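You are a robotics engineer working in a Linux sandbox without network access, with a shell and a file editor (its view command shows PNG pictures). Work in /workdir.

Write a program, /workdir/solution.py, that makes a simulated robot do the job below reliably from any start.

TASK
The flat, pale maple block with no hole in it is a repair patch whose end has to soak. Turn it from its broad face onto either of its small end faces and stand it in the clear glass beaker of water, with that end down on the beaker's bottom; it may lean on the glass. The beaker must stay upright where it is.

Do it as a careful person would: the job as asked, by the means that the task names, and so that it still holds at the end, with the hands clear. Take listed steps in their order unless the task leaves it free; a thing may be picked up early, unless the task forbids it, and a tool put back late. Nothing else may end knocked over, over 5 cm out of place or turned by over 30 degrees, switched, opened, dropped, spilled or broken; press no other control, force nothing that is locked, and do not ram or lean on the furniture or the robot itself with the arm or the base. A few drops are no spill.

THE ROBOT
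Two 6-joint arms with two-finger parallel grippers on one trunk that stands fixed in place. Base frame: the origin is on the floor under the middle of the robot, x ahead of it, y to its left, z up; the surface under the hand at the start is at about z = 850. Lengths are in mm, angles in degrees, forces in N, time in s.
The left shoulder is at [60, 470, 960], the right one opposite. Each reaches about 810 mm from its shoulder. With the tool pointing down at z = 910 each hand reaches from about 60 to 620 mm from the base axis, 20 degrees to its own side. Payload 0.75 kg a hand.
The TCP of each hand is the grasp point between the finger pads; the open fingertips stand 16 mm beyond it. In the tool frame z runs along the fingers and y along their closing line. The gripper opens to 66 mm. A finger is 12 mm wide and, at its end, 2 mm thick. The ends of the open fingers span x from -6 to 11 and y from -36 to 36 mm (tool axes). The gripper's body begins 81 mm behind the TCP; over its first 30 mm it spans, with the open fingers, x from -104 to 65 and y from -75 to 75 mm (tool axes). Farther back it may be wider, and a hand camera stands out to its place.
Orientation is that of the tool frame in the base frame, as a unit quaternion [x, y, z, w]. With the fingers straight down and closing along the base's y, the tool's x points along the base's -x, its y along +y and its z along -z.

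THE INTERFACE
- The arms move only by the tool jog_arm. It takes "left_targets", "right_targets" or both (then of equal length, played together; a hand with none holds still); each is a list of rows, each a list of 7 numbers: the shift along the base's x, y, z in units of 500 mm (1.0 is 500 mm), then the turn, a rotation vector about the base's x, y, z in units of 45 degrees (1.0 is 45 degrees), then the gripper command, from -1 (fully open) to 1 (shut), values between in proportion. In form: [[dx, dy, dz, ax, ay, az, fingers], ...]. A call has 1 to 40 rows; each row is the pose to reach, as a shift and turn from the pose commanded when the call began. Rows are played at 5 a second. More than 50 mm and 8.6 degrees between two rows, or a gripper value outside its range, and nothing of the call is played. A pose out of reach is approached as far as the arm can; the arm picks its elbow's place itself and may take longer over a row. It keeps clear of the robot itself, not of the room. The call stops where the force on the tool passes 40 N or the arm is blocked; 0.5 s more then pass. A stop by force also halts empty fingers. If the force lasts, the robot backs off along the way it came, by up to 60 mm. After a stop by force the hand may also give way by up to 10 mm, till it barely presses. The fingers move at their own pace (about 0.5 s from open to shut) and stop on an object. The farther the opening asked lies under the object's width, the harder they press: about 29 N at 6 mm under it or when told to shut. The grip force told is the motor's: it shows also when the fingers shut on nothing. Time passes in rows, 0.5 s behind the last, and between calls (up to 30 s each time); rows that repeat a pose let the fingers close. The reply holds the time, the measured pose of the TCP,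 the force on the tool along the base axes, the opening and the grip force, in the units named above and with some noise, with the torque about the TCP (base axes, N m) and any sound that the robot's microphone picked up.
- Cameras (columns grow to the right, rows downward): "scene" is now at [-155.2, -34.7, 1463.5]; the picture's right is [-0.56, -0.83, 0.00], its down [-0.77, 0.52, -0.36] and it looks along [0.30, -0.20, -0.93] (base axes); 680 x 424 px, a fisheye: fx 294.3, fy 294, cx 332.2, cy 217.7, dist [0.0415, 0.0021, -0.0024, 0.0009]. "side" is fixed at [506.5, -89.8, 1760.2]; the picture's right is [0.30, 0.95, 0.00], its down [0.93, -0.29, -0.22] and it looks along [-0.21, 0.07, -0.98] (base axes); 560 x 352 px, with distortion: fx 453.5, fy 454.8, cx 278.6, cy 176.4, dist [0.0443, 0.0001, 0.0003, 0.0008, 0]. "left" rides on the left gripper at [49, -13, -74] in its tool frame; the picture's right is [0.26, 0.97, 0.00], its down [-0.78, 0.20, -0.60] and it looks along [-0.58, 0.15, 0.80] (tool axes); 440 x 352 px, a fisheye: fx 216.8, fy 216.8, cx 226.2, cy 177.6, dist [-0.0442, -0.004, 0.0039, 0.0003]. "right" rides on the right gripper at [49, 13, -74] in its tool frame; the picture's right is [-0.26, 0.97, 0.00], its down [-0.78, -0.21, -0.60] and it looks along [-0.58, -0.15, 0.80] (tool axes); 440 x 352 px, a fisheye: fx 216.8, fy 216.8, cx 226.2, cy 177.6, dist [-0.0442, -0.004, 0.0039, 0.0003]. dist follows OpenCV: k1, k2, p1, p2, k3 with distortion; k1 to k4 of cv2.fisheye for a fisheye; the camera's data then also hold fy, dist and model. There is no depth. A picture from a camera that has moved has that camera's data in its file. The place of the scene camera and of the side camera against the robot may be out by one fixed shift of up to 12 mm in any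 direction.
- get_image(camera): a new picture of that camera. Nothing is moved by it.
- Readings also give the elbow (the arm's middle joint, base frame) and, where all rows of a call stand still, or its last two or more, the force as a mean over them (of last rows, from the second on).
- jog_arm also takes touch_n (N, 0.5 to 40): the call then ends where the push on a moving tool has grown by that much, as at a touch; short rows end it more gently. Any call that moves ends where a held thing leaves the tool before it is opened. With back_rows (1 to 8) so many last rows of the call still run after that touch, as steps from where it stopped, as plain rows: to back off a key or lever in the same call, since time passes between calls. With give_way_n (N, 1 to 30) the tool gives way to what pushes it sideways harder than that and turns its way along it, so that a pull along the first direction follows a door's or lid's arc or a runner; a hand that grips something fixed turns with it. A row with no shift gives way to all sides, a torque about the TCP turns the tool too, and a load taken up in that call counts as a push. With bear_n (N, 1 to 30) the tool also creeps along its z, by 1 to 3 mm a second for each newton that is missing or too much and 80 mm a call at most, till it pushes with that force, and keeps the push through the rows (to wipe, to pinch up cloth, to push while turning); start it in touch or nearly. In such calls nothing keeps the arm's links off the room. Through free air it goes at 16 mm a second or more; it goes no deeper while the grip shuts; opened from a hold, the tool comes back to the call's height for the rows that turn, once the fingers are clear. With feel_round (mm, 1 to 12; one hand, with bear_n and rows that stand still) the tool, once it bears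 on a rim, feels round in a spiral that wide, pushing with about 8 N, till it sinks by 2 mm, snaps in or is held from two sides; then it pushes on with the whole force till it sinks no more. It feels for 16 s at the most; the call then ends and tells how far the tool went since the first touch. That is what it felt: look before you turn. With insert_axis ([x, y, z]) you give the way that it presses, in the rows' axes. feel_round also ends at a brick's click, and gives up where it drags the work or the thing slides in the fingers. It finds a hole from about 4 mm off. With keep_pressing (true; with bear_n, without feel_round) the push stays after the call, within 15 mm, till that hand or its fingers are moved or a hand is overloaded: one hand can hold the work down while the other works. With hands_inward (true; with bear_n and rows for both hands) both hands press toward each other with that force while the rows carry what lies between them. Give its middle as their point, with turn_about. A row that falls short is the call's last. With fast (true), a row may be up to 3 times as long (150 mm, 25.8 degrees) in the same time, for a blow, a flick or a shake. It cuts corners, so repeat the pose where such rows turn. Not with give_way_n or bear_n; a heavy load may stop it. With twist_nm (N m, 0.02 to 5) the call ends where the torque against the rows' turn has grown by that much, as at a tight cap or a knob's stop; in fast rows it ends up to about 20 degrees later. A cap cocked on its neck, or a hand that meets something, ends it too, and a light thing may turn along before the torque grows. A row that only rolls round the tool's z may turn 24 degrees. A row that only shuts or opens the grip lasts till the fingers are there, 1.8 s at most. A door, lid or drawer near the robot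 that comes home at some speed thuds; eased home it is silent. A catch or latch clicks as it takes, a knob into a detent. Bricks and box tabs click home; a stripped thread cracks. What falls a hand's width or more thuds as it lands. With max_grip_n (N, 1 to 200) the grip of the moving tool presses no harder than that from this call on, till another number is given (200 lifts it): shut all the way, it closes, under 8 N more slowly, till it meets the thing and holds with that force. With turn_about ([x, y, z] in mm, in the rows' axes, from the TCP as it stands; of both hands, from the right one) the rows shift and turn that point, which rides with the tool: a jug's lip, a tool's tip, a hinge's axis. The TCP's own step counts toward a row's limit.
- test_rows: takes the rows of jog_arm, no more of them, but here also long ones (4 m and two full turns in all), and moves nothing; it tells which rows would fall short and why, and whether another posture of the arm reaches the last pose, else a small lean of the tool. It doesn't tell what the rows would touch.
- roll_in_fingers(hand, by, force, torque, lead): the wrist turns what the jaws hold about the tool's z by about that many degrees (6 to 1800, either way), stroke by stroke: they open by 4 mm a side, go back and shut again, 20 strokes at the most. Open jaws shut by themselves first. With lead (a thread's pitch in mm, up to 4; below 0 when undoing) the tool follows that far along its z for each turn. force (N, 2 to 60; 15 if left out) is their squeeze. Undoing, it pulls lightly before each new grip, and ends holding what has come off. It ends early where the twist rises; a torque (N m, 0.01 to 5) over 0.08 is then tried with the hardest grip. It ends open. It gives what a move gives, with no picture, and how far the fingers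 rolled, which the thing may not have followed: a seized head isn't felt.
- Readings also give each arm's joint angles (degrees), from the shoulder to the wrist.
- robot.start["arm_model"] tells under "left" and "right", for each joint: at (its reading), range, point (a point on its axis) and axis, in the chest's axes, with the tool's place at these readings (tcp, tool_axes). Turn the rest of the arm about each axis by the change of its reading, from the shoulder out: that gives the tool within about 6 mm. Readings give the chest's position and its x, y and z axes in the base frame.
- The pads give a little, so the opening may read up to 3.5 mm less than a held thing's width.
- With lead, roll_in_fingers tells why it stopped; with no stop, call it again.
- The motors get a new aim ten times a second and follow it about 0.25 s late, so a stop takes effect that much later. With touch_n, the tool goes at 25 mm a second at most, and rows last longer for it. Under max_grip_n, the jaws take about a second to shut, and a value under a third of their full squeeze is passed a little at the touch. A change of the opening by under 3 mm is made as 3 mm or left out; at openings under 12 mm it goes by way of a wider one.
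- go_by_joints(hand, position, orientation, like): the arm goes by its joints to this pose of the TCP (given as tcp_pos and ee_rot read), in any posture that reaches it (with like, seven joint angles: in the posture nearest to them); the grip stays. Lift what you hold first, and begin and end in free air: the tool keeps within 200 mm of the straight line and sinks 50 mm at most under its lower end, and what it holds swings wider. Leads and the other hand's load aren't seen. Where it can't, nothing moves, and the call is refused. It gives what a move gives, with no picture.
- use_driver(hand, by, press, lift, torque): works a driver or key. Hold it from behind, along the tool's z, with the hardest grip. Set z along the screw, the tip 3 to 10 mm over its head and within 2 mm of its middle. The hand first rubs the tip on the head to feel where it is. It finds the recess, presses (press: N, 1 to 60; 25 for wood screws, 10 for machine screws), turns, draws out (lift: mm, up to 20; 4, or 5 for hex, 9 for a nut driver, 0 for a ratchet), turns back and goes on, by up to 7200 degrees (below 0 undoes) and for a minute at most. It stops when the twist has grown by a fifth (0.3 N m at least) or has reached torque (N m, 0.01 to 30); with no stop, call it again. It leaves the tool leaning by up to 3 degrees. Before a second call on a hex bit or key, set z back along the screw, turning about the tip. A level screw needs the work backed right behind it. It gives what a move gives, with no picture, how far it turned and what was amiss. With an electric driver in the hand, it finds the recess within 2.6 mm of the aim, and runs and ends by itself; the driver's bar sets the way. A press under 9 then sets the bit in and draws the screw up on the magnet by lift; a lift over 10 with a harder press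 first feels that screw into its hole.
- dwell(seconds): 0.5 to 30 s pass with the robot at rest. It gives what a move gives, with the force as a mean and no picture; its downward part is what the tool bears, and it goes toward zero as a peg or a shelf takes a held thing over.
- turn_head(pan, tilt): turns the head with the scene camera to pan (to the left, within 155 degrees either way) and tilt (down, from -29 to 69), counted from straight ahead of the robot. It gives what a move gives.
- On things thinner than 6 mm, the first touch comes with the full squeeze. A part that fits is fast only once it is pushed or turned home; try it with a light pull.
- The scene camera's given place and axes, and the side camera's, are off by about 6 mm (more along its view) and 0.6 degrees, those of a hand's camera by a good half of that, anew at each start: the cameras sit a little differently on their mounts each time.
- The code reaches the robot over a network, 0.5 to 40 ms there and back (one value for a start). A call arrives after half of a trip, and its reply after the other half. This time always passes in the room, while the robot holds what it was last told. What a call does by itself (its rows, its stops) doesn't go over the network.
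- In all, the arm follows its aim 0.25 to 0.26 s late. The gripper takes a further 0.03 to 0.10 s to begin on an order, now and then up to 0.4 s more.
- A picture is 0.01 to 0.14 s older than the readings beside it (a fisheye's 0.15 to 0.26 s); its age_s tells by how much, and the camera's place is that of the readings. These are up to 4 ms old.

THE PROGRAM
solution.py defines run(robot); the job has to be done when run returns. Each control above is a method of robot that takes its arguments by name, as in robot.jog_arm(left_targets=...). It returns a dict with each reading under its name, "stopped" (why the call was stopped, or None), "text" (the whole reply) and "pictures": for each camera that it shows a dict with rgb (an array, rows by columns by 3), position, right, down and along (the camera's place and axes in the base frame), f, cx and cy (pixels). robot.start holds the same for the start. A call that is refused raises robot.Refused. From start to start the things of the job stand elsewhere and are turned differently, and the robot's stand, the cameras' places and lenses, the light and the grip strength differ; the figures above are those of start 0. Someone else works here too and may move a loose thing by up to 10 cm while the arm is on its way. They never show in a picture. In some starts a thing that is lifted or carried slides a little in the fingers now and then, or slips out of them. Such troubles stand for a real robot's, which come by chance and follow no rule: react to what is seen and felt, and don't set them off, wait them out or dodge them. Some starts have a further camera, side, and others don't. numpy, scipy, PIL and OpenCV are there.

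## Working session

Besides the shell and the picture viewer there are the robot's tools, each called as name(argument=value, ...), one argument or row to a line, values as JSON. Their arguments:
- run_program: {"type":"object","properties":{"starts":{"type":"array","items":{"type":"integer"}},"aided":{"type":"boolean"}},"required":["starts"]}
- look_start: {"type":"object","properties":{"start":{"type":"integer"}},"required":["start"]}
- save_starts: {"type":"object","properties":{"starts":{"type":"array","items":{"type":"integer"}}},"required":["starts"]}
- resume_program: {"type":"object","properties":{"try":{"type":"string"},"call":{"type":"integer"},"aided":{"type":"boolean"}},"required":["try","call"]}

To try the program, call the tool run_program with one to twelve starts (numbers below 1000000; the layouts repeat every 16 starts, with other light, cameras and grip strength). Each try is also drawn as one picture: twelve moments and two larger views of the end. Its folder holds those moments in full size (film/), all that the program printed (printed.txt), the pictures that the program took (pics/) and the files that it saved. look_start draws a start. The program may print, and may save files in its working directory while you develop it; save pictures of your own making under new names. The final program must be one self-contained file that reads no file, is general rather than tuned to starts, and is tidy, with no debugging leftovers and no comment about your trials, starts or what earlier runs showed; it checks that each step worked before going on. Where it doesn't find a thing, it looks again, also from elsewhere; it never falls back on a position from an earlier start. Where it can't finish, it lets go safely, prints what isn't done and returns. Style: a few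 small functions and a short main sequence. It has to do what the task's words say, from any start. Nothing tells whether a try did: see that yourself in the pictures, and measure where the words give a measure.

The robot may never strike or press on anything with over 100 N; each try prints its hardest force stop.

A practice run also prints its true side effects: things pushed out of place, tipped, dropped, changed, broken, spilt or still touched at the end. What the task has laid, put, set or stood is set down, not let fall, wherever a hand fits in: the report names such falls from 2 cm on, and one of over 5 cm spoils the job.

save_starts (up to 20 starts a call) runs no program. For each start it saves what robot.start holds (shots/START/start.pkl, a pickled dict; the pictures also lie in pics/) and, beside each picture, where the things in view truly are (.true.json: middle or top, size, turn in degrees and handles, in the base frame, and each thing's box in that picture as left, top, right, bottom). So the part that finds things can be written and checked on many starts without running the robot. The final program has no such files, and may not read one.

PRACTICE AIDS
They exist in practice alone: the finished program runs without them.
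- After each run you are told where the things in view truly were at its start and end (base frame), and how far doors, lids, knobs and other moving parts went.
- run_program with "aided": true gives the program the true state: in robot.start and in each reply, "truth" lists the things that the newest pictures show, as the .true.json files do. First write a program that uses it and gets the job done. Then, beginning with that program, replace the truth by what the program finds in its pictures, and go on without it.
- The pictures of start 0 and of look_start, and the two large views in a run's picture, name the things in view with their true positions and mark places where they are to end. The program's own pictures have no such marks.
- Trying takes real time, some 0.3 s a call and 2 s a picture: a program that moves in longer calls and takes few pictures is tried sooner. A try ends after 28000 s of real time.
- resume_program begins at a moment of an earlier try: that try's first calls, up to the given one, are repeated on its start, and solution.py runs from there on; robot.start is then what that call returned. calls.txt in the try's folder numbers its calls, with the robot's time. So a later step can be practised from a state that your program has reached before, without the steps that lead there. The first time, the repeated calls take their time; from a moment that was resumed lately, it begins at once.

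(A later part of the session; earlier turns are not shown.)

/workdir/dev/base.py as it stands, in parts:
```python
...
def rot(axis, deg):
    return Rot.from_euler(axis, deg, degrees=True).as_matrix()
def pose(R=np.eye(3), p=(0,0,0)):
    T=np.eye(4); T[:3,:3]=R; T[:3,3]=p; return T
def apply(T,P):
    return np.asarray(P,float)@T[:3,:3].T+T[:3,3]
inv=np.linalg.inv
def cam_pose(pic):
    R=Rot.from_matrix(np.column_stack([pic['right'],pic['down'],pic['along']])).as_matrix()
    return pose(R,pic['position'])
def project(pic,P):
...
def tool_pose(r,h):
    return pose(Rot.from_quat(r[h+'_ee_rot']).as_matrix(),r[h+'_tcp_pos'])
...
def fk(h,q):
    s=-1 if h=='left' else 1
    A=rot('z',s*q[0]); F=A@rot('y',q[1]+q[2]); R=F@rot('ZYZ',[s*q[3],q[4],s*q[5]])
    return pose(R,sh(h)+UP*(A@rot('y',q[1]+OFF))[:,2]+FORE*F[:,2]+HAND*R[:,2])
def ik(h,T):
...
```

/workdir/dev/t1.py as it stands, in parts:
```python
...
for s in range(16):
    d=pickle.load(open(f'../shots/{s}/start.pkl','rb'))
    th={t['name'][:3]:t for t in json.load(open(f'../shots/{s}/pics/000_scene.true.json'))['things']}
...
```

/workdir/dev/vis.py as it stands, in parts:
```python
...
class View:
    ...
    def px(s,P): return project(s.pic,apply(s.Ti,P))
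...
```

run_program(
  starts=[1,2,3],
)

```text
start 1: the program ran to its end; ended at 56 s after 55 calls; force stops 0; side effects: none; picture: runs/005_start1/film.png
truly, at the start (base frame, mm): maple repair patch middle [395.0, -110.0, 856.0], turned 84.0 degrees; lab beaker middle [376.0, 80.0, 897.0], turned 74.0 degrees
truly, at the end (base frame, mm): maple repair patch middle [395.0, -110.0, 856.0], turned 84.0 degrees; lab beaker middle [376.0, 80.0, 897.0], turned 74.0 degrees; amplifier fuse middle [790.0, 160.0, 859.0], turned -20.0 degrees
9]  [-10.1, -5.6, -2.7]
  0.5 [-0.07 -0.04  0.63 -0.18 -0.01  0.09]  [-9.7, -6.4, -3.9]
  0.5 [-0.06  0.05  0.7  -0.08 -0.05 -0.18]  [-8.5, -6.4, -2.9]
  0.5 [-0.09 -0.04  0.73 -0.06 -0.09 -0.33]  [-9.8, -7.1, -2.2]
 -3.0 [ 0.23  1.84 -0.04 -0.01  0.25  0.09]  [11.4, 7.3, -0.3]
  3.0 [-0.18 -0.13  0.76  0.04 -0.18 -0.26]  [-9.5, -6.3, -2.3]
 -3.0 [ 0.03  1.72  0.19  0.17  0.01 -0.1 ]  [12.7, 7.5, -0.1]
  3.0 [-0.11 -0.14  1.08 -0.15 -0.57 -0.1 ]  [-9.6, -5.9, -3.7]
  0.0 [-0.11 -0.13  1.03 -0.16 -0.53 -0.09]  [-9.5, -5.7, -3.5]
  0.0 [-0.17 -0.06  0.91  0.05 -0.4  -0.26]  [-7.9, -5.1, -2.3]
 -1.2 [ 0.17  1.06  0.25  0.18  0.27 -0.07]  [-3.7, -1.0, -5.3]
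  0.0 [ 0.15  1.08  0.19  0.18  0.31 -0.09]  [-3.4, -0.9, -3.9]
  0.0 [ 0.15  1.08  0.15  0.19  0.36 -0.1 ]  [-3.1, -1.0, -4.2]
32.0 [-0.17  0.2   0.94 -0.09  0.24 -0.53]
  3.0 [ 0.05  0.29  0.73 -0.97 -0.46  0.77]  [-10.8, -11.7, -1.7]
 -0.5 [ 0.2   0.8   0.3  -0.86  0.11  0.91]  [-6.0, -5.2, 0.7]
 -0.5 [ 0.3   1.29  0.02 -1.55  0.38  1.64]  [-0.4, -0.2, -1.6]
 -0.5 [ 0.23  1.83  0.07 -0.61 -0.05  0.48]  [8.0, 9.7, 1.8]
 -0.5 [ 0.16  2.29 -0.17 -1.3   0.43  1.23]  [10.8, 11.2, -0.4]
 -0.5 [ 0.18  2.76  0.   -0.5   0.27  0.65]  [13.0, 14.1, -0.4]
 -0.5 [ 0.18  2.75  0.35  0.64 -0.12 -0.69]  [14.2, 15.8, -1.2]
 -0.5 [ 0.18  2.67  0.1  -0.12  0.31  0.04]  [13.7, 14.9, -1.0]
 -0.5 [ 0.18  2.74 -0.12 -0.99  0.62  0.83]  [10.5, 11.2, -2.6]
  0.5 [ 0.01  2.19  0.27 -0.19  0.12 -0.27]  [5.4, 8.0, -1.2]
  0.5 [-0.19  1.69  0.55  0.4   0.05 -0.56]  [2.6, 2.5, -3.0]
  0.5 [-0.22  1.19  0.6  -0.18  0.32 -0.25]  [-7.1, -6.8, -2.3]
  0.5 [-0.04  0.69  0.77 -0.67 -0.06  0.57]  [-7.9, -10.4, -2.6]
  0.5 [-0.1   0.17  0.6  -1.46  0.22  1.05]  [-9.6, -10.8, -1.1]
  0.5 [-0.2   0.28  0.79 -0.03  0.15 -0.31]  [-11.1, -12.3, -0.6]
  0.5 [-0.09  0.13  0.89 -0.8  -0.18  0.68]  [-11.9, -13.2, -2.2]
  0.5 [-0.08  0.25  0.94  0.03 -0.28 -0.21]  [-11.6, -13.2, -1.4]
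 -3.0 [ 0.19  2.75  0.24  0.72 -0.17 -0.34]  [13.8, 15.4, -2.1]
  3.0 [-0.12  0.49  0.51 -0.14  0.02 -0.11]  [-11.0, -13.5, -0.9]
 -3.0 [ 0.36  2.94 -0.47 -1.97  0.43  1.98]  [14.5, 15.3, -1.0]
  3.0 [ 0.07  0.19  0.92 -0.38 -0.46  0.42]  [-12.2, -14.1, -2.2]
  0.0 [ 0.09  0.21  0.88 -0.47 -0.46  0.52]  [-11.6, -12.0, -2.1]
  0.0 [ 0.09  0.25  0.77 -0.57 -0.35  0.54]  [-10.1, -10.7, -1.7]
 -1.2 [ 0.22  1.45  0.1  -0.5   0.08  0.48]  [3.3, 3.3, 1.5]
  0.0 [ 0.18  1.44  0.16 -0.34  0.08  0.3 ]  [1.9, 3.2, -0.5]
  0.0 [ 0.17  1.45  0.14 -0.34  0.09  0.3 ]  [0.9, 2.1, -1.1]

start 2: the program ran to its end; ended at 58 s after 55 calls; force stops 0; side effects: none; picture: runs/005_start2/film.png
truly, at the start (base frame, mm): maple repair patch middle [323.0, -94.0, 856.0], turned 178.0 degrees; lab beaker middle [425.0, 91.0, 897.0], turned 70.0 degrees
truly, at the end (base frame, mm): maple repair patch middle [323.0, -94.0, 856.0], turned 178.0 degrees; lab beaker middle [425.0, 91.0, 897.0], turned 70.0 degrees; amplifier fuse middle [790.0, 110.0, 859.0], turned -20.0 degrees; single coil pickup middle [815.0, 54.0, 863.0], turned -82.0 degrees
.25  0.12  0.68 -0.19  0.05 -0.07]  [-10.6, -6.5, -4.7]
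  0.5 [-0.3  -0.14  0.94 -0.25 -0.3  -0.12]  [-9.2, -4.7, -2.3]
  0.5 [-0.16 -0.01  0.74 -0.19  0.   -0.23]  [-10.0, -6.1, -3.6]
  0.5 [-0.19 -0.09  0.88  0.03 -0.22 -0.01]  [-9.7, -5.2, -4.2]
 -3.0 [ 0.2   1.83 -0.11 -0.11  0.22  0.48]  [12.5, 7.8, 2.5]
  3.0 [-0.07 -0.11  1.41 -0.41 -0.65  0.2 ]  [-10.6, -6.3, -4.9]
 -3.0 [0.05 1.12 0.77 0.14 0.02 0.05]  [11.8, 6.9, 1.0]
  3.0 [-0.29 -0.44  1.31 -0.28 -0.21 -0.32]  [-9.3, -5.7, -3.5]
  0.0 [-0.3  -0.4   1.26 -0.28 -0.21 -0.32]  [-8.7, -6.1, -3.4]
  0.0 [-0.27 -0.38  1.2  -0.29 -0.17 -0.29]  [-7.8, -4.8, -1.8]
 -1.2 [-0.26  0.76  0.56  0.51  0.36 -0.56]  [4.3, 3.1, 0.9]
  0.0 [-0.28  0.75  0.57  0.52  0.36 -0.58]  [4.5, 2.8, 1.3]
  0.0 [-0.29  0.74  0.58  0.52  0.36 -0.6 ]  [3.8, 4.1, 1.4]
32.6 [-0.25  0.32  1.04  0.94  0.36 -1.23]
  3.0 [-0.16  0.36  0.77 -0.07  0.06 -0.15]  [-12.3, -12.9, -1.7]
 -0.5 [ 0.05  0.86  0.45 -0.57  0.35  0.38]  [-4.4, -4.9, -1.0]
 -0.5 [0.18 1.38 0.16 0.03 0.36 0.16]  [7.3, 9.2, 2.8]
 -0.5 [ 0.18  1.84  0.27  0.21  0.23 -0.23]  [10.8, 11.0, 1.4]
 -0.5 [ 0.12  2.34 -0.05 -0.49  0.5   0.36]  [7.9, 9.1, -2.3]
 -0.5 [ 0.19  2.74 -0.21 -0.55  0.59  0.41]  [14.3, 16.5, 0.9]
 -0.5 [ 0.14  2.8  -0.18  0.71  0.48 -0.6 ]  [14.8, 16.1, 0.7]
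 -0.5 [ 0.15  2.55  0.35  0.6  -0.1  -0.74]  [15.0, 13.4, 0.1]
 -0.5 [ 0.18  2.64  0.03 -0.57  0.32  0.39]  [12.5, 14.6, -1.9]
  0.5 [-0.    2.09  0.4  -0.36 -0.01  0.1 ]  [2.9, 4.0, -3.3]
  0.5 [-0.09  1.59  0.65  0.07 -0.29 -0.24]  [-2.1, -1.1, -3.0]
  0.5 [-0.1   1.13  0.69 -0.42 -0.08  0.17]  [-3.7, -4.7, -3.3]
  0.5 [-0.07  0.57  0.78 -0.05  0.01 -0.46]  [-5.6, -7.7, 0.1]
  0.5 [-0.02  0.32  0.89 -0.58 -0.15  0.1 ]  [-10.3, -12.4, -1.4]
  0.5 [-0.08  0.25  1.03 -0.02 -0.2  -0.1 ]  [-9.1, -12.2, -0.8]
  0.5 [-0.18  0.24  1.08  1.23 -0.2  -1.43]  [-9.5, -10.3, 0.5]
  0.5 [-0.05  0.4   0.71 -0.27 -0.07 -0.13]  [-12.9, -13.8, -3.0]
 -3.0 [ 0.16  2.62  0.1  -0.34  0.27  0.4 ]  [13.6, 15.8, 0.0]
  3.0 [-0.08  0.53  0.6  -0.41 -0.17  0.21]  [-12.1, -13.6, -3.0]
 -3.0 [ 0.17  3.29 -0.83 -1.04  0.38  0.96]  [12.5, 13.7, -1.2]
  3.0 [-0.24  0.74  0.15 -0.3  -0.09 -0.03]  [-9.9, -12.3, -0.7]
  0.0 [-0.21  0.76  0.1  -0.39 -0.09  0.08]  [-10.1, -10.0, -0.8]
  0.0 [-0.21  0.77  0.08 -0.42 -0.09  0.11]  [-9.2, -9.7, 0.4]
 -1.2 [ 0.15  2.02 -0.44 -1.41  0.42  1.32]  [9.0, 11.1, 3.4]
  0.0 [ 0.08  2.   -0.32 -0.68  0.41  0.59]  [8.3, 10.8, 2.9]
  0.0 [ 0.07  2.   -0.3  -0.62  0.41  0.52]  [8.9, 10.2, 3.8]

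start 3: the program ran to its end; ended at 56 s after 55 calls; force stops 0; side effects: none; picture: runs/005_start3/film.png
truly, at the start (base frame, mm): maple repair patch middle [414.0, -118.0, 856.0], turned -42.0 degrees; lab beaker middle [446.0, 165.0, 897.0], turned -77.0 degrees
truly, at the end (base frame, mm): maple repair patch middle [414.0, -118.0, 856.0], turned -42.0 degrees; lab beaker middle [446.0, 165.0, 897.0], turned -77.0 degrees
 0.16]  [-12.0, -5.9, -5.0]
  0.5 [ 0.07  0.14  0.72 -0.14 -0.05  0.08]  [-11.7, -7.1, -5.7]
  0.5 [ 0.03  0.28  0.76 -0.3  -0.2   0.38]  [-11.6, -5.8, -5.6]
  0.5 [-0.08 -0.07  1.03 -0.26 -0.45 -0.12]  [-10.3, -6.8, -2.7]
 -3.0 [ 0.35  1.68 -0.33  0.02  0.67  0.42]  [13.2, 7.3, 1.8]
  3.0 [-0.12 -0.09  0.86 -0.19 -0.14 -0.3 ]  [-12.0, -6.7, -4.4]
 -3.0 [ 0.1   1.65 -0.21  0.13  0.37 -0.11]  [13.7, 8.0, 3.0]
  3.0 [ 0.05 -0.16  0.93 -0.23 -0.04 -0.11]  [-11.1, -7.4, -4.7]
  0.0 [ 0.06 -0.13  0.84 -0.24  0.02 -0.09]  [-10.4, -6.7, -4.9]
  0.0 [ 0.08 -0.16  0.85 -0.28 -0.07 -0.05]  [-10.0, -5.8, -5.3]
 -1.2 [ 0.33  1.05  0.13 -0.24  0.33  0.42]  [6.6, 3.9, 2.3]
  0.0 [ 0.25  1.04  0.17 -0.2   0.31  0.32]  [7.1, 4.5, 1.7]
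  0.0 [ 0.25  1.02  0.21 -0.2   0.29  0.31]  [5.5, 4.4, 1.4]
31.8 [-0.16  0.27  0.98 -0.07  0.48 -0.37]
  3.0 [ 0.1   0.21  1.33 -0.15 -0.49 -0.28]  [-14.0, -14.2, -2.7]
 -0.5 [ 0.11  0.7   1.05  0.17  0.06 -0.17]  [-6.7, -6.4, -3.6]
 -0.5 [ 0.33  1.19  0.74 -0.56  0.17  0.56]  [1.7, 0.8, -0.9]
 -0.5 [ 0.19  1.72  0.51  0.18  0.24 -0.15]  [11.0, 13.3, 1.8]
 -0.5 [ 0.17  2.2   0.52  0.53  0.19 -0.63]  [13.6, 14.8, 0.9]
 -0.5 [ 0.03  2.49  0.35  0.93  0.33 -0.89]  [15.3, 17.2, 0.5]
 -0.5 [ 0.1   2.6   0.27  0.9   0.09 -1.03]  [14.3, 14.7, 0.4]
 -0.5 [ 0.1   2.67  0.11  0.75  0.36 -0.68]  [14.0, 14.7, -0.9]
 -0.5 [ 0.1   2.76  0.11  0.8   0.13 -0.88]  [14.5, 13.2, -0.3]
  0.5 [-0.07  2.24  0.48  0.61 -0.19 -0.88]  [3.4, 3.7, -3.9]
  0.5 [-0.14  1.72  0.67  0.24 -0.02 -0.43]  [-0.8, -1.4, -3.9]
  0.5 [ 0.04  1.22  0.91  0.8  -0.14 -0.83]  [-10.6, -8.7, -4.0]
  0.5 [-0.15  0.72  1.12  0.62 -0.31 -0.46]  [-12.1, -12.0, -3.2]
  0.5 [-0.13  0.45  0.87  0.14 -0.22 -0.33]  [-13.9, -14.5, -4.5]
  0.5 [-0.09  0.36  0.78 -0.19 -0.19 -0.25]  [-13.3, -14.3, -3.0]
  0.5 [-0.03  0.35  0.77 -0.09 -0.22 -0.12]  [-13.2, -14.5, -1.8]
  0.5 [-0.06  0.22  1.02  0.41  0.06 -0.44]  [-14.1, -14.2, -2.0]
 -3.0 [ 0.04  2.15  0.7   0.13  0.25 -0.12]  [16.1, 15.6, 0.0]
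  3.0 [-0.26 -0.19  1.73  0.23 -0.35 -0.58]  [-12.7, -14.6, -1.3]
 -3.0 [-0.05  2.01  0.76  0.78  0.57 -0.75]  [15.5, 17.1, -0.2]
  3.0 [ 0.   -0.1   1.52  0.54 -0.44 -0.85]  [-13.2, -15.4, -2.5]
  0.0 [ 0.01 -0.07  1.31 -0.33 -0.19  0.28]  [-11.9, -14.3, -3.5]
  0.0 [ 0.03 -0.07  1.35 -0.03 -0.33 -0.09]  [-11.6, -12.6, -2.4]
 -1.2 [ 0.25  1.14  0.57 -0.1   0.22  0.12]  [3.0, 4.3, 1.5]
  0.0 [ 0.25  1.14  0.56 -0.13  0.23  0.16]  [3.1, 3.2, 1.7]
  0.0 [ 0.23  1.13  0.57 -0.1   0.24  0.12]  [2.6, 2.3, 1.5]
```

```bash
cd /workdir/dev && cat > t2.py <<'E'
exec(open('base.py').read())
import pickle
np.set_printoptions(precision=1,suppress=True,linewidth=170)
for s in (2,):
    rec=pickle.load(open(f'../runs/005_start{s}/rec.pkl','rb'))
    for i,(qc,q,F,M) in enumerate(rec):
        A,B=fk('right',q),fk('right',qc)
        Rz=rot('z',qc[0])
        print(i,Rz.T@(A[:3,3]-B[:3,3]),np.round(Rz.T@Rot.from_matrix(A[:3,:3]@B[:3,:3].T).as_rotvec(degrees=True),2).tolist(),np.round(q-qc,2).tolist())
E
python3 t2.py | sed -n '1,22p;27,48p'; python3 - <<'E'
import pickle,numpy as np
exec(open('/workdir/dev/base.py').read())
np.set_printoptions(precision=2,suppress=True,linewidth=170)
log,m=pickle.load(open('/workdir/runs/004_start1/log.pkl','rb'))
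for tag,cam,r,rr in log:
    T=tool_pose(rr,'right');q=np.delete(rr['right_joint angles'],2)
    print(tag,rr['right_width'],T[:3,3],fk('right',q)[:3,3],ik('right',T)[0]-q,(inv(T)@cam_pose(r['pictures']['right']))[:3,3])
E
```

```text
0 [-3.8 -3.3 -4.3] [-0.37, 0.64, 0.1] [-0.43, -0.05, 0.78, -0.23, -0.08, -0.47]
1 [-3.  -1.2 -5.8] [0.09, 1.01, -0.07] [-0.28, 0.39, 0.54, 0.2, 0.09, -0.29]
2 [-2.2 -0.3 -7.6] [0.1, 1.5, -0.2] [-0.08, 0.91, 0.24, 0.06, 0.35, 0.12]
3 [-1.   0.1 -8.8] [0.13, 1.83, 0.04] [-0.07, 1.4, -0.12, 0.18, 0.56, -0.16]
4 [ -0.2   0.8 -10.5] [0.1, 2.19, -0.08] [0.11, 1.82, -0.31, 0.03, 0.67, 0.21]
5 [  0.3   1.7 -10.6] [0.23, 2.15, -0.17] [0.23, 1.9, -0.35, 0.09, 0.59, 0.41]
6 [  0.8   1.4 -10.3] [-0.0, 2.06, 0.26] [0.2, 1.93, -0.42, 0.02, 0.55, -0.06]
7 [ -0.3   2.5 -10.8] [0.02, 1.93, 0.04] [0.47, 1.67, -0.02, -0.18, 0.27, 0.53]
8 [ 0.5  1.7 -9.8] [0.24, 1.74, -0.0] [0.18, 1.65, -0.14, 0.2, 0.22, 0.13]
9 [-0.3 -0.3 -8.3] [-0.16, 1.23, 0.17] [-0.01, 1.14, 0.19, -0.1, -0.1, -0.16]
10 [-1.  -0.6 -6.9] [-0.21, 0.79, -0.07] [0.03, 0.69, 0.48, -0.31, -0.39, 0.21]
11 [-2.5 -1.4 -5.2] [-0.29, 0.47, -0.08] [-0.06, 0.14, 0.79, -0.36, -0.47, 0.15]
12 [-3.8 -1.5 -4.7] [-0.2, 0.57, 0.16] [-0.21, -0.09, 0.9, -0.07, -0.23, -0.37]
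13 [-3.6 -2.1 -5. ] [-0.2, 0.85, -0.12] [-0.25, 0.12, 0.68, -0.19, 0.05, -0.07]
14 [-3.9 -2.6 -4.5] [-0.28, 0.5, -0.11] [-0.3, -0.14, 0.94, -0.25, -0.3, -0.12]
15 [-3.9 -1.5 -4.4] [-0.25, 0.73, 0.12] [-0.16, -0.01, 0.74, -0.19, 0.0, -0.23]
16 [-3.8 -1.2 -4.4] [0.02, 0.57, -0.2] [-0.19, -0.09, 0.88, 0.03, -0.22, -0.01]
17 [  0.3   1.  -11.2] [0.06, 1.95, -0.21] [0.2, 1.83, -0.11, -0.11, 0.22, 0.48]
18 [-5.2 -1.6 -7. ] [-0.33, 0.65, -0.15] [-0.07, -0.11, 1.41, -0.41, -0.65, 0.2]
19 [ -3.7   0.7 -11.8] [0.15, 1.91, -0.05] [0.05, 1.12, 0.77, 0.14, 0.02, 0.05]
20 [-6.1 -2.6 -4.8] [-0.37, 0.64, 0.1] [-0.29, -0.44, 1.31, -0.28, -0.21, -0.32]
21 [-5.9 -2.6 -4.8] [-0.37, 0.64, 0.1] [-0.3, -0.4, 1.26, -0.28, -0.21, -0.32]
26 [ -1.1  -1.7 -10.6] [-0.18, 1.14, -0.05] [-0.16, 0.36, 0.77, -0.07, 0.06, -0.15]
27 [ -0.    0.9 -14.6] [-0.18, 1.65, 0.25] [0.05, 0.86, 0.45, -0.57, 0.35, 0.38]
28 [  1.7   2.9 -17.5] [0.21, 1.83, 0.37] [0.18, 1.38, 0.16, 0.03, 0.36, 0.16]
29 [  2.6   2.8 -23.1] [0.03, 2.21, 0.4] [0.18, 1.84, 0.27, 0.21, 0.23, -0.23]
30 [  4.    2.1 -27.3] [-0.11, 2.73, 0.41] [0.12, 2.34, -0.05, -0.49, 0.5, 0.36]
31 [  5.1   3.1 -30.5] [-0.11, 3.04, 0.54] [0.19, 2.74, -0.21, -0.55, 0.59, 0.41]
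32 [  5.8   3.2 -30.2] [0.22, 2.81, 0.59] [0.14, 2.8, -0.18, 0.71, 0.48, -0.6]
33 [  5.    2.  -30.6] [-0.09, 2.65, 0.27] [0.15, 2.55, 0.35, 0.6, -0.1, -0.74]
34 [  5.3   2.3 -30.7] [-0.18, 2.99, 0.35] [0.18, 2.64, 0.03, -0.57, 0.32, 0.39]
35 [  3.8  -0.3 -26.9] [-0.27, 2.51, 0.02] [-0.0, 2.09, 0.4, -0.36, -0.01, 0.1]
36 [  2.6  -1.6 -22.4] [-0.18, 1.98, -0.21] [-0.09, 1.59, 0.65, 0.07, -0.29, -0.24]
37 [  1.1  -1.6 -18.4] [-0.28, 1.8, -0.15] [-0.1, 1.13, 0.69, -0.42, -0.08, 0.17]
38 [ -0.5  -0.8 -12.9] [-0.46, 1.25, 0.13] [-0.07, 0.57, 0.78, -0.05, 0.01, -0.46]
39 [ -1.2  -1.1 -11. ] [-0.5, 1.12, -0.07] [-0.02, 0.32, 0.89, -0.58, -0.15, 0.1]
40 [ -1.5  -1.4 -10.9] [-0.13, 1.12, -0.18] [-0.08, 0.25, 1.03, -0.02, -0.2, -0.1]
41 [ -1.4  -1.4 -10.1] [-0.06, 0.81, 0.04] [-0.18, 0.24, 1.08, 1.23, -0.2, -1.43]
42 [ -0.8  -1.  -10.5] [-0.38, 1.04, -0.0] [-0.05, 0.4, 0.71, -0.27, -0.07, -0.13]
43 [  4.9   2.1 -30.9] [0.05, 3.0, 0.24] [0.16, 2.62, 0.1, -0.34, 0.27, 0.4]
44 [ -0.1  -1.7 -10.9] [-0.25, 1.06, -0.21] [-0.08, 0.53, 0.6, -0.41, -0.17, 0.21]
45 [  8.1   1.9 -31.6] [-0.13, 2.96, 0.23] [0.17, 3.29, -0.83, -1.04, 0.38, 0.96]
46 [ 1.4 -3.2 -9.7] [-0.33, 0.82, -0.24] [-0.24, 0.74, 0.15, -0.3, -0.09, -0.03]
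47 [ 1.5 -3.  -9.6] [-0.33, 0.82, -0.24] [-0.21, 0.76, 0.1, -0.39, -0.09, 0.08]
g-1 66.0 [ 381.  -298.6  957.4] [ 381.3  -298.03  957.72] [-0.09 -0.06  0.13  0.07 -0.04 -0.06] [ 48.99  13.35 -74.3 ]
g-0.5 50.0 [ 380.2 -298.8  956.7] [ 380.83 -298.73  956.65] [ 0.05 -0.15  0.17 -0.04 -0.09  0.08] [ 48.7   13.42 -74.29]
g0 33.0 [ 380.1 -298.9  956.6] [ 380.64 -298.83  956.17] [ 0.09 -0.17  0.11 -0.16 -0.02  0.15] [ 48.51  13.41 -74.08]
g0.5 17.0 [ 380.7 -299.9  956.6] [ 381.2  -299.93  956.14] [ 0.01 -0.13  0.05  0.07  0.05  0.04] [ 48.66  13.35 -74.22]
g-1 65.8 [ 379.8 -299.9  956.6] [ 380.17 -299.6   956.26] [-0.03 -0.12  0.05  0.03  0.06 -0.12] [ 48.72  13.61 -74.09]
```

```bash
cd /workdir/dev && python3 - <<'E'
import pickle,numpy as np
exec(open('base.py').read())
rows=[]
for s in (1,3):
    log,m=pickle.load(open(f'../runs/004_start{s}/log.pkl','rb'))
    row=[]
    for tag,cam,r,rr in [log[0],log[2]]:
        pic=r['pictures']['right'];T=tool_pose(rr,'right');C=inv(cam_pose(pic))@T
        im=(255*(pic['rgb'][100:270,120:360,::-1]/255.)**0.6).astype(np.uint8);sc=4
        im=cv2.resize(im,None,fx=sc,fy=sc,interpolation=cv2.INTER_CUBIC)
        w=rr['right_width']/2
        for sg in(1,-1):
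            for P,c in(([0,sg*w,0],(0,0,255)),([0,sg*w,16],(0,255,0)),([6,sg*w,16],(255,0,0)),([-6,sg*w,16],(255,255,0))):
                u=(project(pic,apply(C,P))-[120,100]+.5)*sc
                cv2.circle(im,tuple(int(a) for a in u),3,c,-1)
        row.append(im)
    rows.append(np.hstack(row))
cv2.imwrite('../v/a.png',np.vstack(rows))
E
```

```text
(no output)
```

View /workdir/v/a.png

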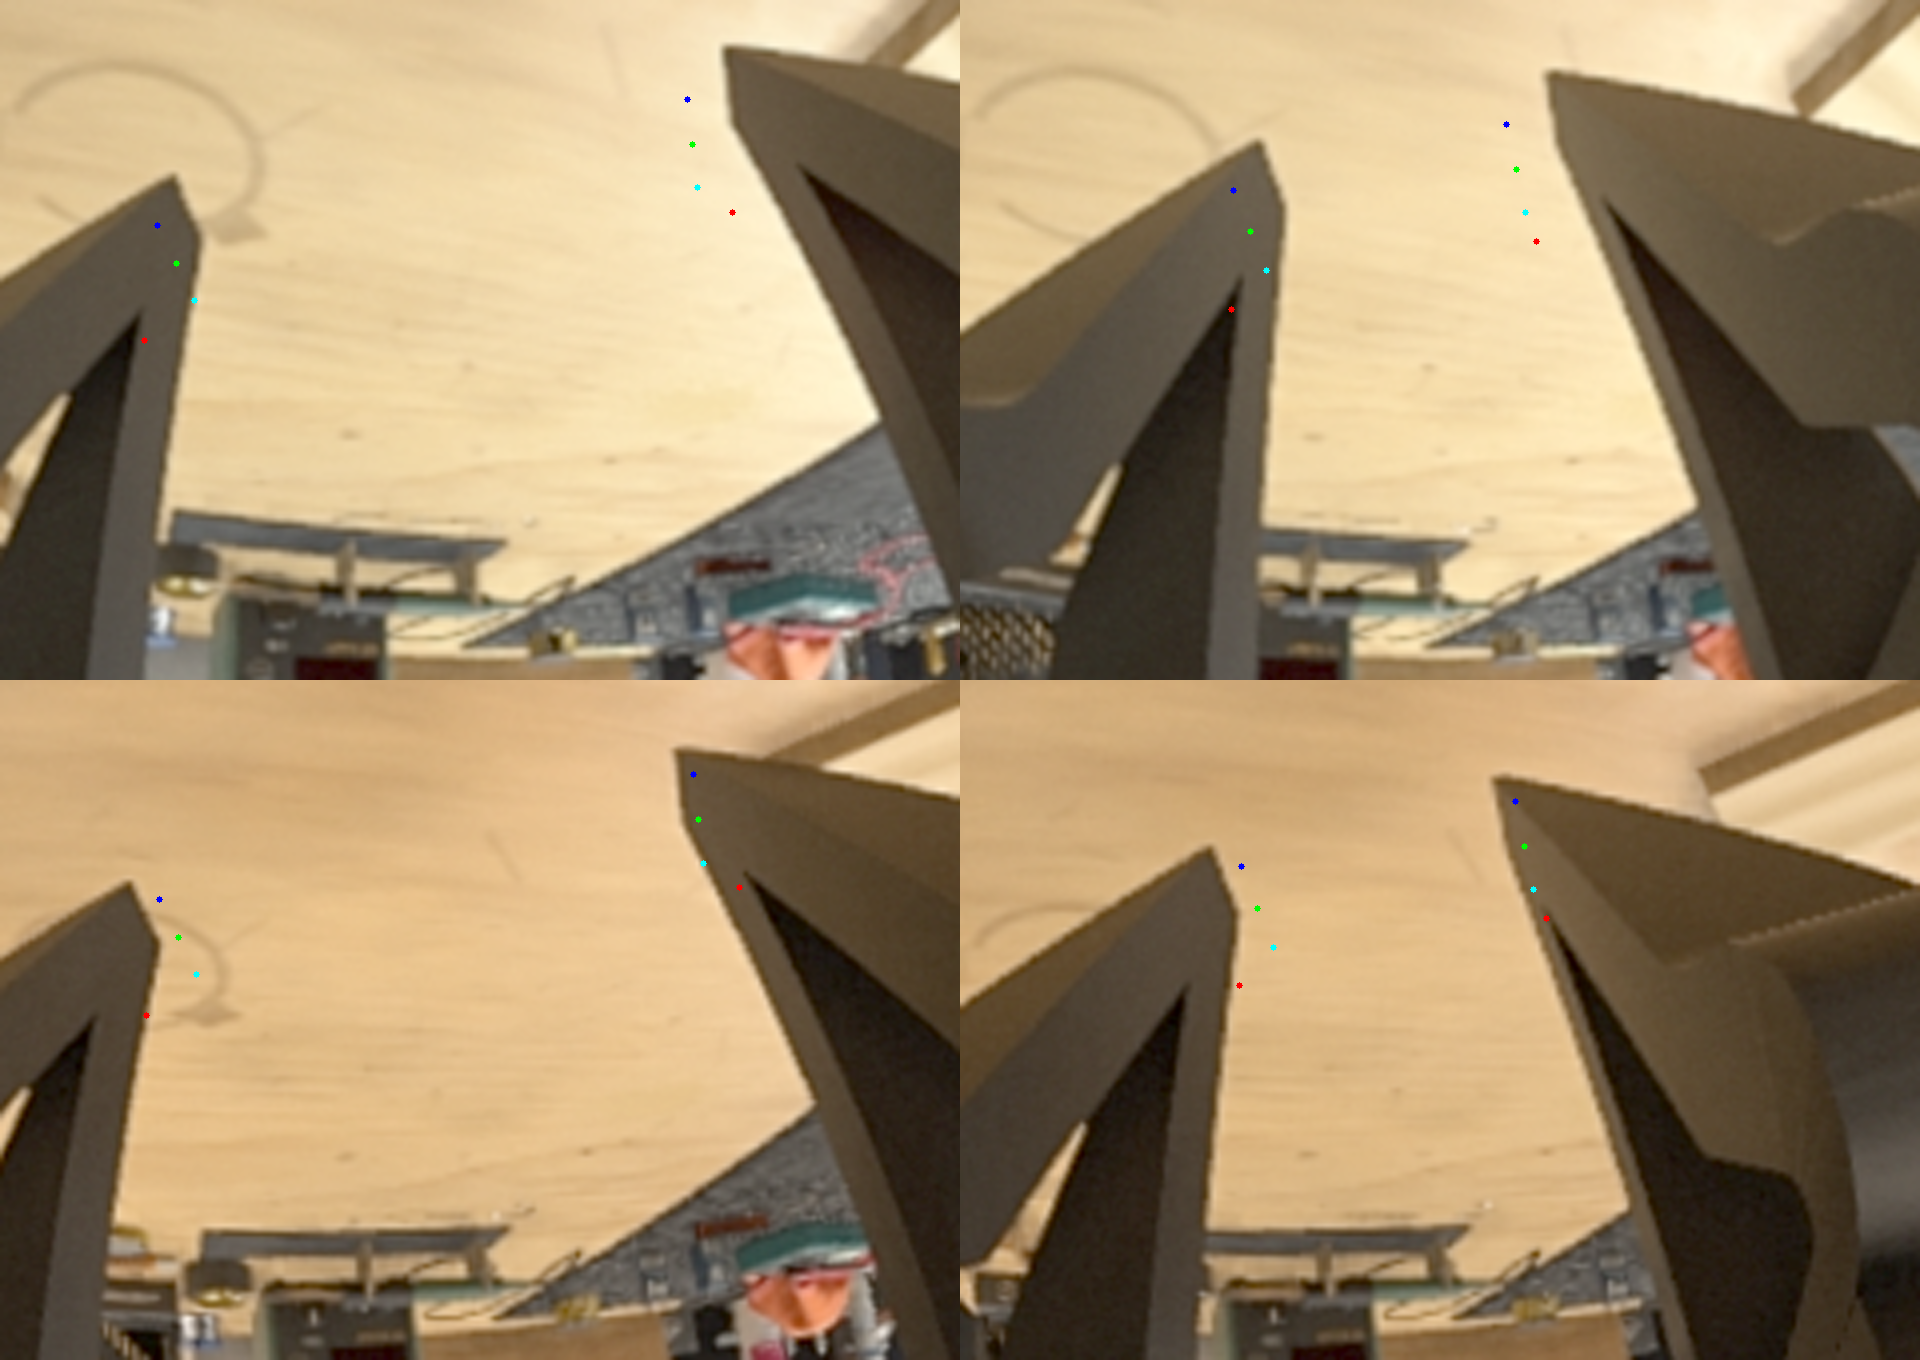

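```bash
cd /workdir/dev && cat >> vis.py <<'E'

def nudge(x):
    return pose(Rot.from_rotvec(x[3:],degrees=True).as_matrix(),x[:3])
def strokes(a,b,n,out,k=6):
    """The line from a to b as n strokes of k points, with the way that is outward."""
    P=np.linspace(a,b,n*k).reshape(n,k,3)
    return np.stack([P,P+np.asarray(out,float)],1)
def snap(v,T,model,feel,reach):
    uv,out=np.moveaxis(v.px(apply(T,model)),1,0)
    t=np.gradient(uv,axis=1); n=t[...,::-1]*[1,-1]/(np.linalg.norm(t,axis=-1,keepdims=True)+1e-9)
    n*=np.sign(np.sum(n*(out-uv),-1,keepdims=True).sum(1,keepdims=True))
    o=np.arange(-reach-5,reach+5.01,.5)
    at=uv[:,:,None]+n[:,:,None]*o[:,None]
    resp=feel(v,at)[:,9:-9]; o=o[9:-9]
    peak=(resp[:,1:-1]>=resp[:,:-2])&(resp[:,1:-1]>resp[:,2:])
    i=1+np.argmax(np.where(peak,resp[:,1:-1],0)*np.exp(-.5*(o[1:-1]/reach)**2),1); s=np.arange(len(i))
    a,b,c=resp[s,i-1],resp[s,i],resp[s,i+1]
    d=o[i]+np.clip(.25*(a-c)/(a-2*b+c-1e-9),-.25,.25)
    return uv+n*d[:,None,None],n,np.where(peak[s,i-1],np.clip(b,0,1),0)
def fit(v,T0,sigma,model,feel,reaches=(8,5,3,2),start=None):
    x=np.zeros(6) if start is None else start
    for reach in reaches:
        uv,n,w=snap(v,T0@nudge(x),model,feel,reach)
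        off=lambda x:np.sum((v.px(apply(T0@nudge(x),model[:,0]))-uv)*n,-1).mean(1)
        c=max(reach/4,.5)
        def res(x):
            r=off(x); return np.r_[w*np.sign(r)*c*np.sqrt(np.log1p((r/c)**2))/.3,x/sigma]
        x=least_squares(res,x,x_scale=sigma,max_nfev=12,diff_step=None).x
    return T0@nudge(x),w*np.exp(-off(x)**2),x
def drop(p,k=2):
    return np.roll(p,k,1)-np.roll(p,-k,1)
def feel_finger(v,at):
    p=v.at(v.pic['rgb'][...,0].astype(np.float32),at).mean(1)
    return -drop(p)/200
E
cat > t3.py <<'E'
exec(open('base.py').read());exec(open('vis.py').read())
import pickle,json
np.set_printoptions(precision=2,suppress=True,linewidth=170)
data=[]
for s in range(16):
    d=pickle.load(open(f'../shots/{s}/start.pkl','rb'))
    for h in('right','left'): data.append(((s,h),View(d['pictures'][h]),tool_pose(d,h),d[h+'_width']))
for s in(1,2,3):
    log,m=pickle.load(open(f'../runs/004_start{s}/log.pkl','rb'))
    for tag,cam,r,rr in log: data.append(((s,'right'),View(r['pictures']['right']),tool_pose(rr,'right'),rr['right_width']))
def fingers(p,w):
    xa,xb,za,zb,dy,sl,ox,oy,ya=p
    out=[]
    for sg in(1,-1):
        A=np.array([xa,sg*(w/2+dy),za]);B=np.array([xb,sg*(w/2+dy),zb]);A2=A+[0,sg*ya,0]
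        out+=[strokes(A+.2*(B-A),A+.8*(B-A),2,[0,0,1]),strokes(B+np.array([-sl,0,-1])*2,B+np.array([-sl,0,-1])*26,4,[-1,0,0]),
              strokes(A2+np.array([ox,sg*oy,-1])*2,A2+np.array([ox,sg*oy,-1])*20,4,[1,0,0])]
    return np.concatenate(out)
p=np.array([11,1,16,16,0,.4,0,.3,1.])
keys=sorted(set(d[0] for d in data)); X={k:np.zeros(6) for k in keys}
sig=np.array([3,3,3,.35,.35,.35])
for it in range(4):
    obs=[]
    for k,v,T,w in data:
        m=fingers(p,w)
        if it==0 :
            best=max((fit(v,T,sig,m,feel_finger,(14,8,4,3),start=np.array([a,b,0,0,0,0.])) for a in(-3,3) for b in(-4,4)),key=lambda f:f[1].sum()); X[k]=best[2]
        obs.append(snap(v,T@nudge(X[k]),m,feel_finger,3))
    def res(z):
        r=[]
        for (k,v,T,w),(uv,n,wt) in zip(data,obs):
            x=z[9+6*keys.index(k):][:6]
            e=np.sum((v.px(apply(T@nudge(x),fingers(z[:9],w)[:,0]))-uv)*n,-1).mean(1)
            r.append((wt>.15)*np.sign(e)*.5*np.sqrt(np.log1p((e/.5)**2))/.2)
        return np.r_[np.concatenate(r),(z[9:].reshape(-1,6)/sig).ravel(),(z[:9]-[11,1,16,16,0,.4,0,.3,1.])/[3,3,1,1,2,1,1,1,2]]
    from scipy.sparse import lil_matrix
    S=lil_matrix((len(data)*20+6*len(keys)+9,9+6*len(keys)))
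    for i,d in enumerate(data): S[i*20:i*20+20,:9]=1; j=9+6*keys.index(d[0]); S[i*20:i*20+20,j:j+6]=1
    for j in range(6*len(keys)): S[len(data)*20+j,9+j]=1
    for j in range(9): S[len(data)*20+6*len(keys)+j,j]=1
    o=least_squares(res,np.r_[p,np.concatenate([X[k] for k in keys])],jac_sparsity=S,max_nfev=25,x_scale='jac')
    p=o.x[:9]; X={k:o.x[9+6*i:][:6] for i,k in enumerate(keys)}
    print(p,np.sqrt(np.mean(o.fun[:len(data)*20]**2))*.2)
A=np.array([X[k] for k in keys]);print(A.mean(0),A.std(0),np.abs(A).max(0))
print(np.sqrt((o.fun[:len(data)*20].reshape(-1,20)**2).mean(1))*.2)
E
time python3 t3.py
```

```text
[ 9.17 -1.86 17.27 17.15  0.38  0.14  0.23  0.37 -0.66] 0.2542301073948079
[ 8.67 -1.97 17.59 17.76  0.61  0.17  0.22  0.36 -0.61] 0.24273784696494777
[ 8.65 -1.97 17.63 17.79  0.63  0.17  0.23  0.35 -0.6 ] 0.24201749323899377
[ 8.65 -1.97 17.63 17.79  0.63  0.17  0.23  0.35 -0.59] 0.2419525030274846
[-0.18  0.13  0.96  0.12 -0.    0.06] [2.21 2.58 3.22 0.93 0.2  0.23] [5.83 5.86 8.03 1.37 0.58 0.63]
[0.17 0.14 0.39 0.15 0.45 0.12 0.35 0.18 0.21 0.11 0.15 0.19 0.16 0.12 0.17 0.13 0.11 0.1  0.1  0.13 0.12 0.18 0.17 0.14 0.12 0.16 0.12 0.11 0.15 0.16 0.17 0.17 0.3
 0.24 0.41 0.47 0.33 0.18 0.27 0.38 0.34 0.24 0.2  0.39 0.43 0.33 0.3 ]
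real	0m16.764s
user	0m16.088s
sys	0m0.283s
```

```bash
cd /workdir/dev && python3 - <<'E'
s=open('t3.py').read()
s=s.replace("xa,xb,za,zb,dy,sl,ox,oy,ya=p\n    out=[]\n    for sg in(1,-1):","out=[];w=w*p[18]+66*(1-p[18])\n    for sg in(1,-1):\n        xa,xb,za,zb,dy,sl,ox,oy,ya=p[:9] if sg>0 else p[9:18]")
s=s.replace("p=np.array([11,1,16,16,0,.4,0,.3,1.])","p=np.array([8.65,-2,16,16,0,.17,0.2,.35,0.]*2+[1]);P0=p.copy()")
s=s.replace("(z[:9]-[11,1,16,16,0,.4,0,.3,1.])/[3,3,1,1,2,1,1,1,2]","(z[:9]-P0)/([3,3,1,1,2,1,1,1,1]*2+[.1])")
a,b=s.split("keys=sorted")
b=b.replace("z[9","z[19").replace(":9]",":19]").replace("+9,9+","+19,19+").replace("j=9+","j=19+").replace(",9+j",",19+j").replace("range(9)","range(19)").replace("x[9+","x[19+")
b+="\nfor h in('left','right'): A=np.array([X[k] for k in keys if k[1]==h]);print(h,A.mean(0),A.std(0))\npickle.dump((p,X),open('fing.pkl','wb'))"
open('t3b.py','w').write(a+"keys=sorted"+b)
E
python3 t3b.py
```

```text
[ 8.88 -1.43 16.42 16.52  0.1   0.17  0.22  0.35  0.04  9.87 -1.   16.32 16.3  -0.19  0.17  0.24  0.31 -2.36  0.98] 0.242770640921872
[ 8.62 -1.75 16.81 17.07  0.37  0.16  0.23  0.34  0.16  9.48 -1.3  16.45 16.5   0.04  0.17  0.24  0.31 -2.14  0.99] 0.24348846801130805
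[ 8.6  -1.76 16.81 17.05  0.37  0.16  0.23  0.34  0.2   9.5  -1.32 16.48 16.52  0.05  0.17  0.24  0.33 -2.29  0.99] 0.24329933799809786
[ 8.6  -1.77 16.8  17.07  0.37  0.16  0.23  0.34  0.2   9.51 -1.33 16.48 16.52  0.05  0.17  0.23  0.34 -2.33  0.99] 0.24325198720673025
[ 0.04  0.03  0.81  0.09 -0.   -0.01] [2.16 2.58 3.17 0.89 0.21 0.2 ] [5.3  6.   7.79 1.32 0.6  0.46]
[0.17 0.15 0.37 0.14 0.45 0.11 0.35 0.18 0.21 0.12 0.14 0.17 0.15 0.19 0.16 0.13 0.1  0.1  0.11 0.13 0.1  0.19 0.16 0.15 0.11 0.16 0.11 0.11 0.13 0.17 0.16 0.17 0.29
 0.25 0.41 0.47 0.34 0.19 0.28 0.38 0.34 0.25 0.21 0.4  0.44 0.3  0.31]
left [-0.18 -0.65  1.25 -0.76 -0.05 -0.05] [2.19 2.59 3.29 0.23 0.16 0.18]
right [0.26 0.71 0.37 0.95 0.05 0.03] [2.1  2.38 2.98 0.27 0.24 0.2 ]
```

```bash
cd /workdir/dev && python3 - <<'E'
s=open('t3.py').read()
s=s.replace("xa,xb,za,zb,dy,sl,ox,oy,ya=p","xa,xb,za,zb,dy,sl,ox,oy,ya,sy,ws=p;w=w*ws+66*(1-ws)").replace("[-sl,0,-1]","[-sl,sg*sy,-1]")
s=s.replace("p=np.array([11,1,16,16,0,.4,0,.3,1.])","p=np.array([8.65,-2,16,16,0,.17,0.2,.35,0.,0,1]);P0=p.copy()")
s=s.replace("(z[:9]-[11,1,16,16,0,.4,0,.3,1.])/[3,3,1,1,2,1,1,1,2]","(z[:9]-P0)/([3,3,1,1,2,1,1,1,1,1,.1])")
a,b=s.split("keys=sorted")
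b=b.replace("z[9","z[11").replace(":9]",":11]").replace("+9,9+","+11,11+").replace("j=9+","j=11+").replace(",9+j",",11+j").replace("range(9)","range(11)").replace("x[9+","x[11+")
b+="\nfor h in('left','right'): A=np.array([X[k] for k in keys if k[1]==h]);print(h,A.mean(0),A.std(0))\npickle.dump((p,X),open('fing.pkl','wb'))\nprint(o.fun[:len(data)*20].reshape(-1,20)[-10:]*.2);print(o.fun[:len(data)*20].reshape(-1,20)[:32:2].mean(0)*.2)"
open('t3b.py','w').write(a+"keys=sorted"+b)
E
python3 t3b.py
```

```text
[ 8.13 -1.92 17.33 17.41  0.5   0.32  0.21  0.41  1.22  0.08  1.02] 0.18185725186131013
[ 8.11 -1.87 17.27 17.31  0.45  0.35  0.21  0.42  1.58  0.09  1.02] 0.17680738329515022
[ 8.1  -1.88 17.29 17.32  0.47  0.35  0.21  0.42  1.61  0.09  1.02] 0.17642388269830028
[ 8.09 -1.88 17.29 17.32  0.47  0.35  0.21  0.42  1.61  0.09  1.02] 0.17606491718850228
[-0.02  0.11  0.74  0.08 -0.    0.02] [2.27 2.58 3.19 0.13 0.15 0.22] [5.77 5.59 7.75 0.3  0.36 0.5 ]
[0.06 0.07 0.46 0.1  0.45 0.1  0.31 0.05 0.12 0.07 0.07 0.1  0.09 0.09 0.06 0.08 0.08 0.08 0.07 0.09 0.05 0.16 0.06 0.09 0.07 0.1  0.06 0.05 0.08 0.08 0.09 0.09 0.39
 0.15 0.27 0.19 0.21 0.12 0.18 0.08 0.16 0.18 0.19 0.29 0.17 0.31 0.25]
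left [-0.33 -0.01  1.22  0.09 -0.05  0.12] [2.31 2.68 3.3  0.11 0.1  0.17]
right [ 0.29  0.23  0.25  0.07  0.05 -0.08] [2.18 2.47 2.99 0.15 0.17 0.22]
[[ 0.17  0.02 -0.19  0.01 -0.09 -0.21 -0.08  0.22  0.05  0.21  0.02 -0.01 -0.08 -0.11 -0.07 -0.05  0.13  0.06  0.05  0.19]
 [ 0.03  0.05 -0.07 -0.06 -0.1  -0.09 -0.01 -0.03  0.06  0.09 -0.35 -0.37 -0.31 -0.27 -0.2  -0.22  0.14  0.09  0.12  0.12]
 [-0.1  -0.06 -0.1  -0.14 -0.12 -0.13 -0.03 -0.   -0.06 -0.12 -0.05 -0.05 -0.06 -0.08  0.09  0.1   0.05  0.02  0.    0.  ]
 [ 0.    0.   -0.13  0.07  0.23  0.34 -0.18 -0.11 -0.17 -0.1  -0.1  -0.    0.02  0.26  0.04  0.36  0.14  0.04  0.14 -0.04]
 [ 0.41  0.4   0.18  0.18  0.3   0.23 -0.15  0.12 -0.04  0.1   0.04  0.05 -0.   -0.06  0.03 -0.    0.15  0.07  0.04  0.15]
 [ 0.16 -0.17 -0.16 -0.14 -0.1  -0.03  0.08 -0.05 -0.17 -0.1   0.29  0.34  0.31  0.24  0.21  0.14 -0.14 -0.3  -0.06 -0.15]
 [-0.18 -0.2  -0.28 -0.22 -0.21 -0.13 -0.19 -0.16 -0.16 -0.07  0.28  0.2   0.42  0.41  0.4   0.43 -0.32 -0.39 -0.36 -0.33]
 [ 0.   -0.14 -0.21 -0.15 -0.09 -0.01 -0.05 -0.03 -0.13 -0.1   0.21  0.26  0.25  0.24  0.31  0.2  -0.08 -0.14 -0.18 -0.14]
 [ 0.    0.    0.09  0.24  0.41  0.57  0.23  0.17  0.08  0.11 -0.13 -0.19 -0.35 -0.29 -0.12 -0.18  0.45  0.48  0.5   0.47]
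 [ 0.29 -0.01 -0.1  -0.19 -0.17 -0.02  0.37  0.27  0.05  0.13 -0.34 -0.38 -0.3  -0.35 -0.37 -0.38  0.15  0.08  0.22  0.14]]
[ 0.05 -0.07 -0.07 -0.08  0.01 -0.   -0.09 -0.06 -0.01 -0.04  0.01  0.03  0.08  0.08  0.05  0.   -0.05 -0.04 -0.04 -0.05]
```

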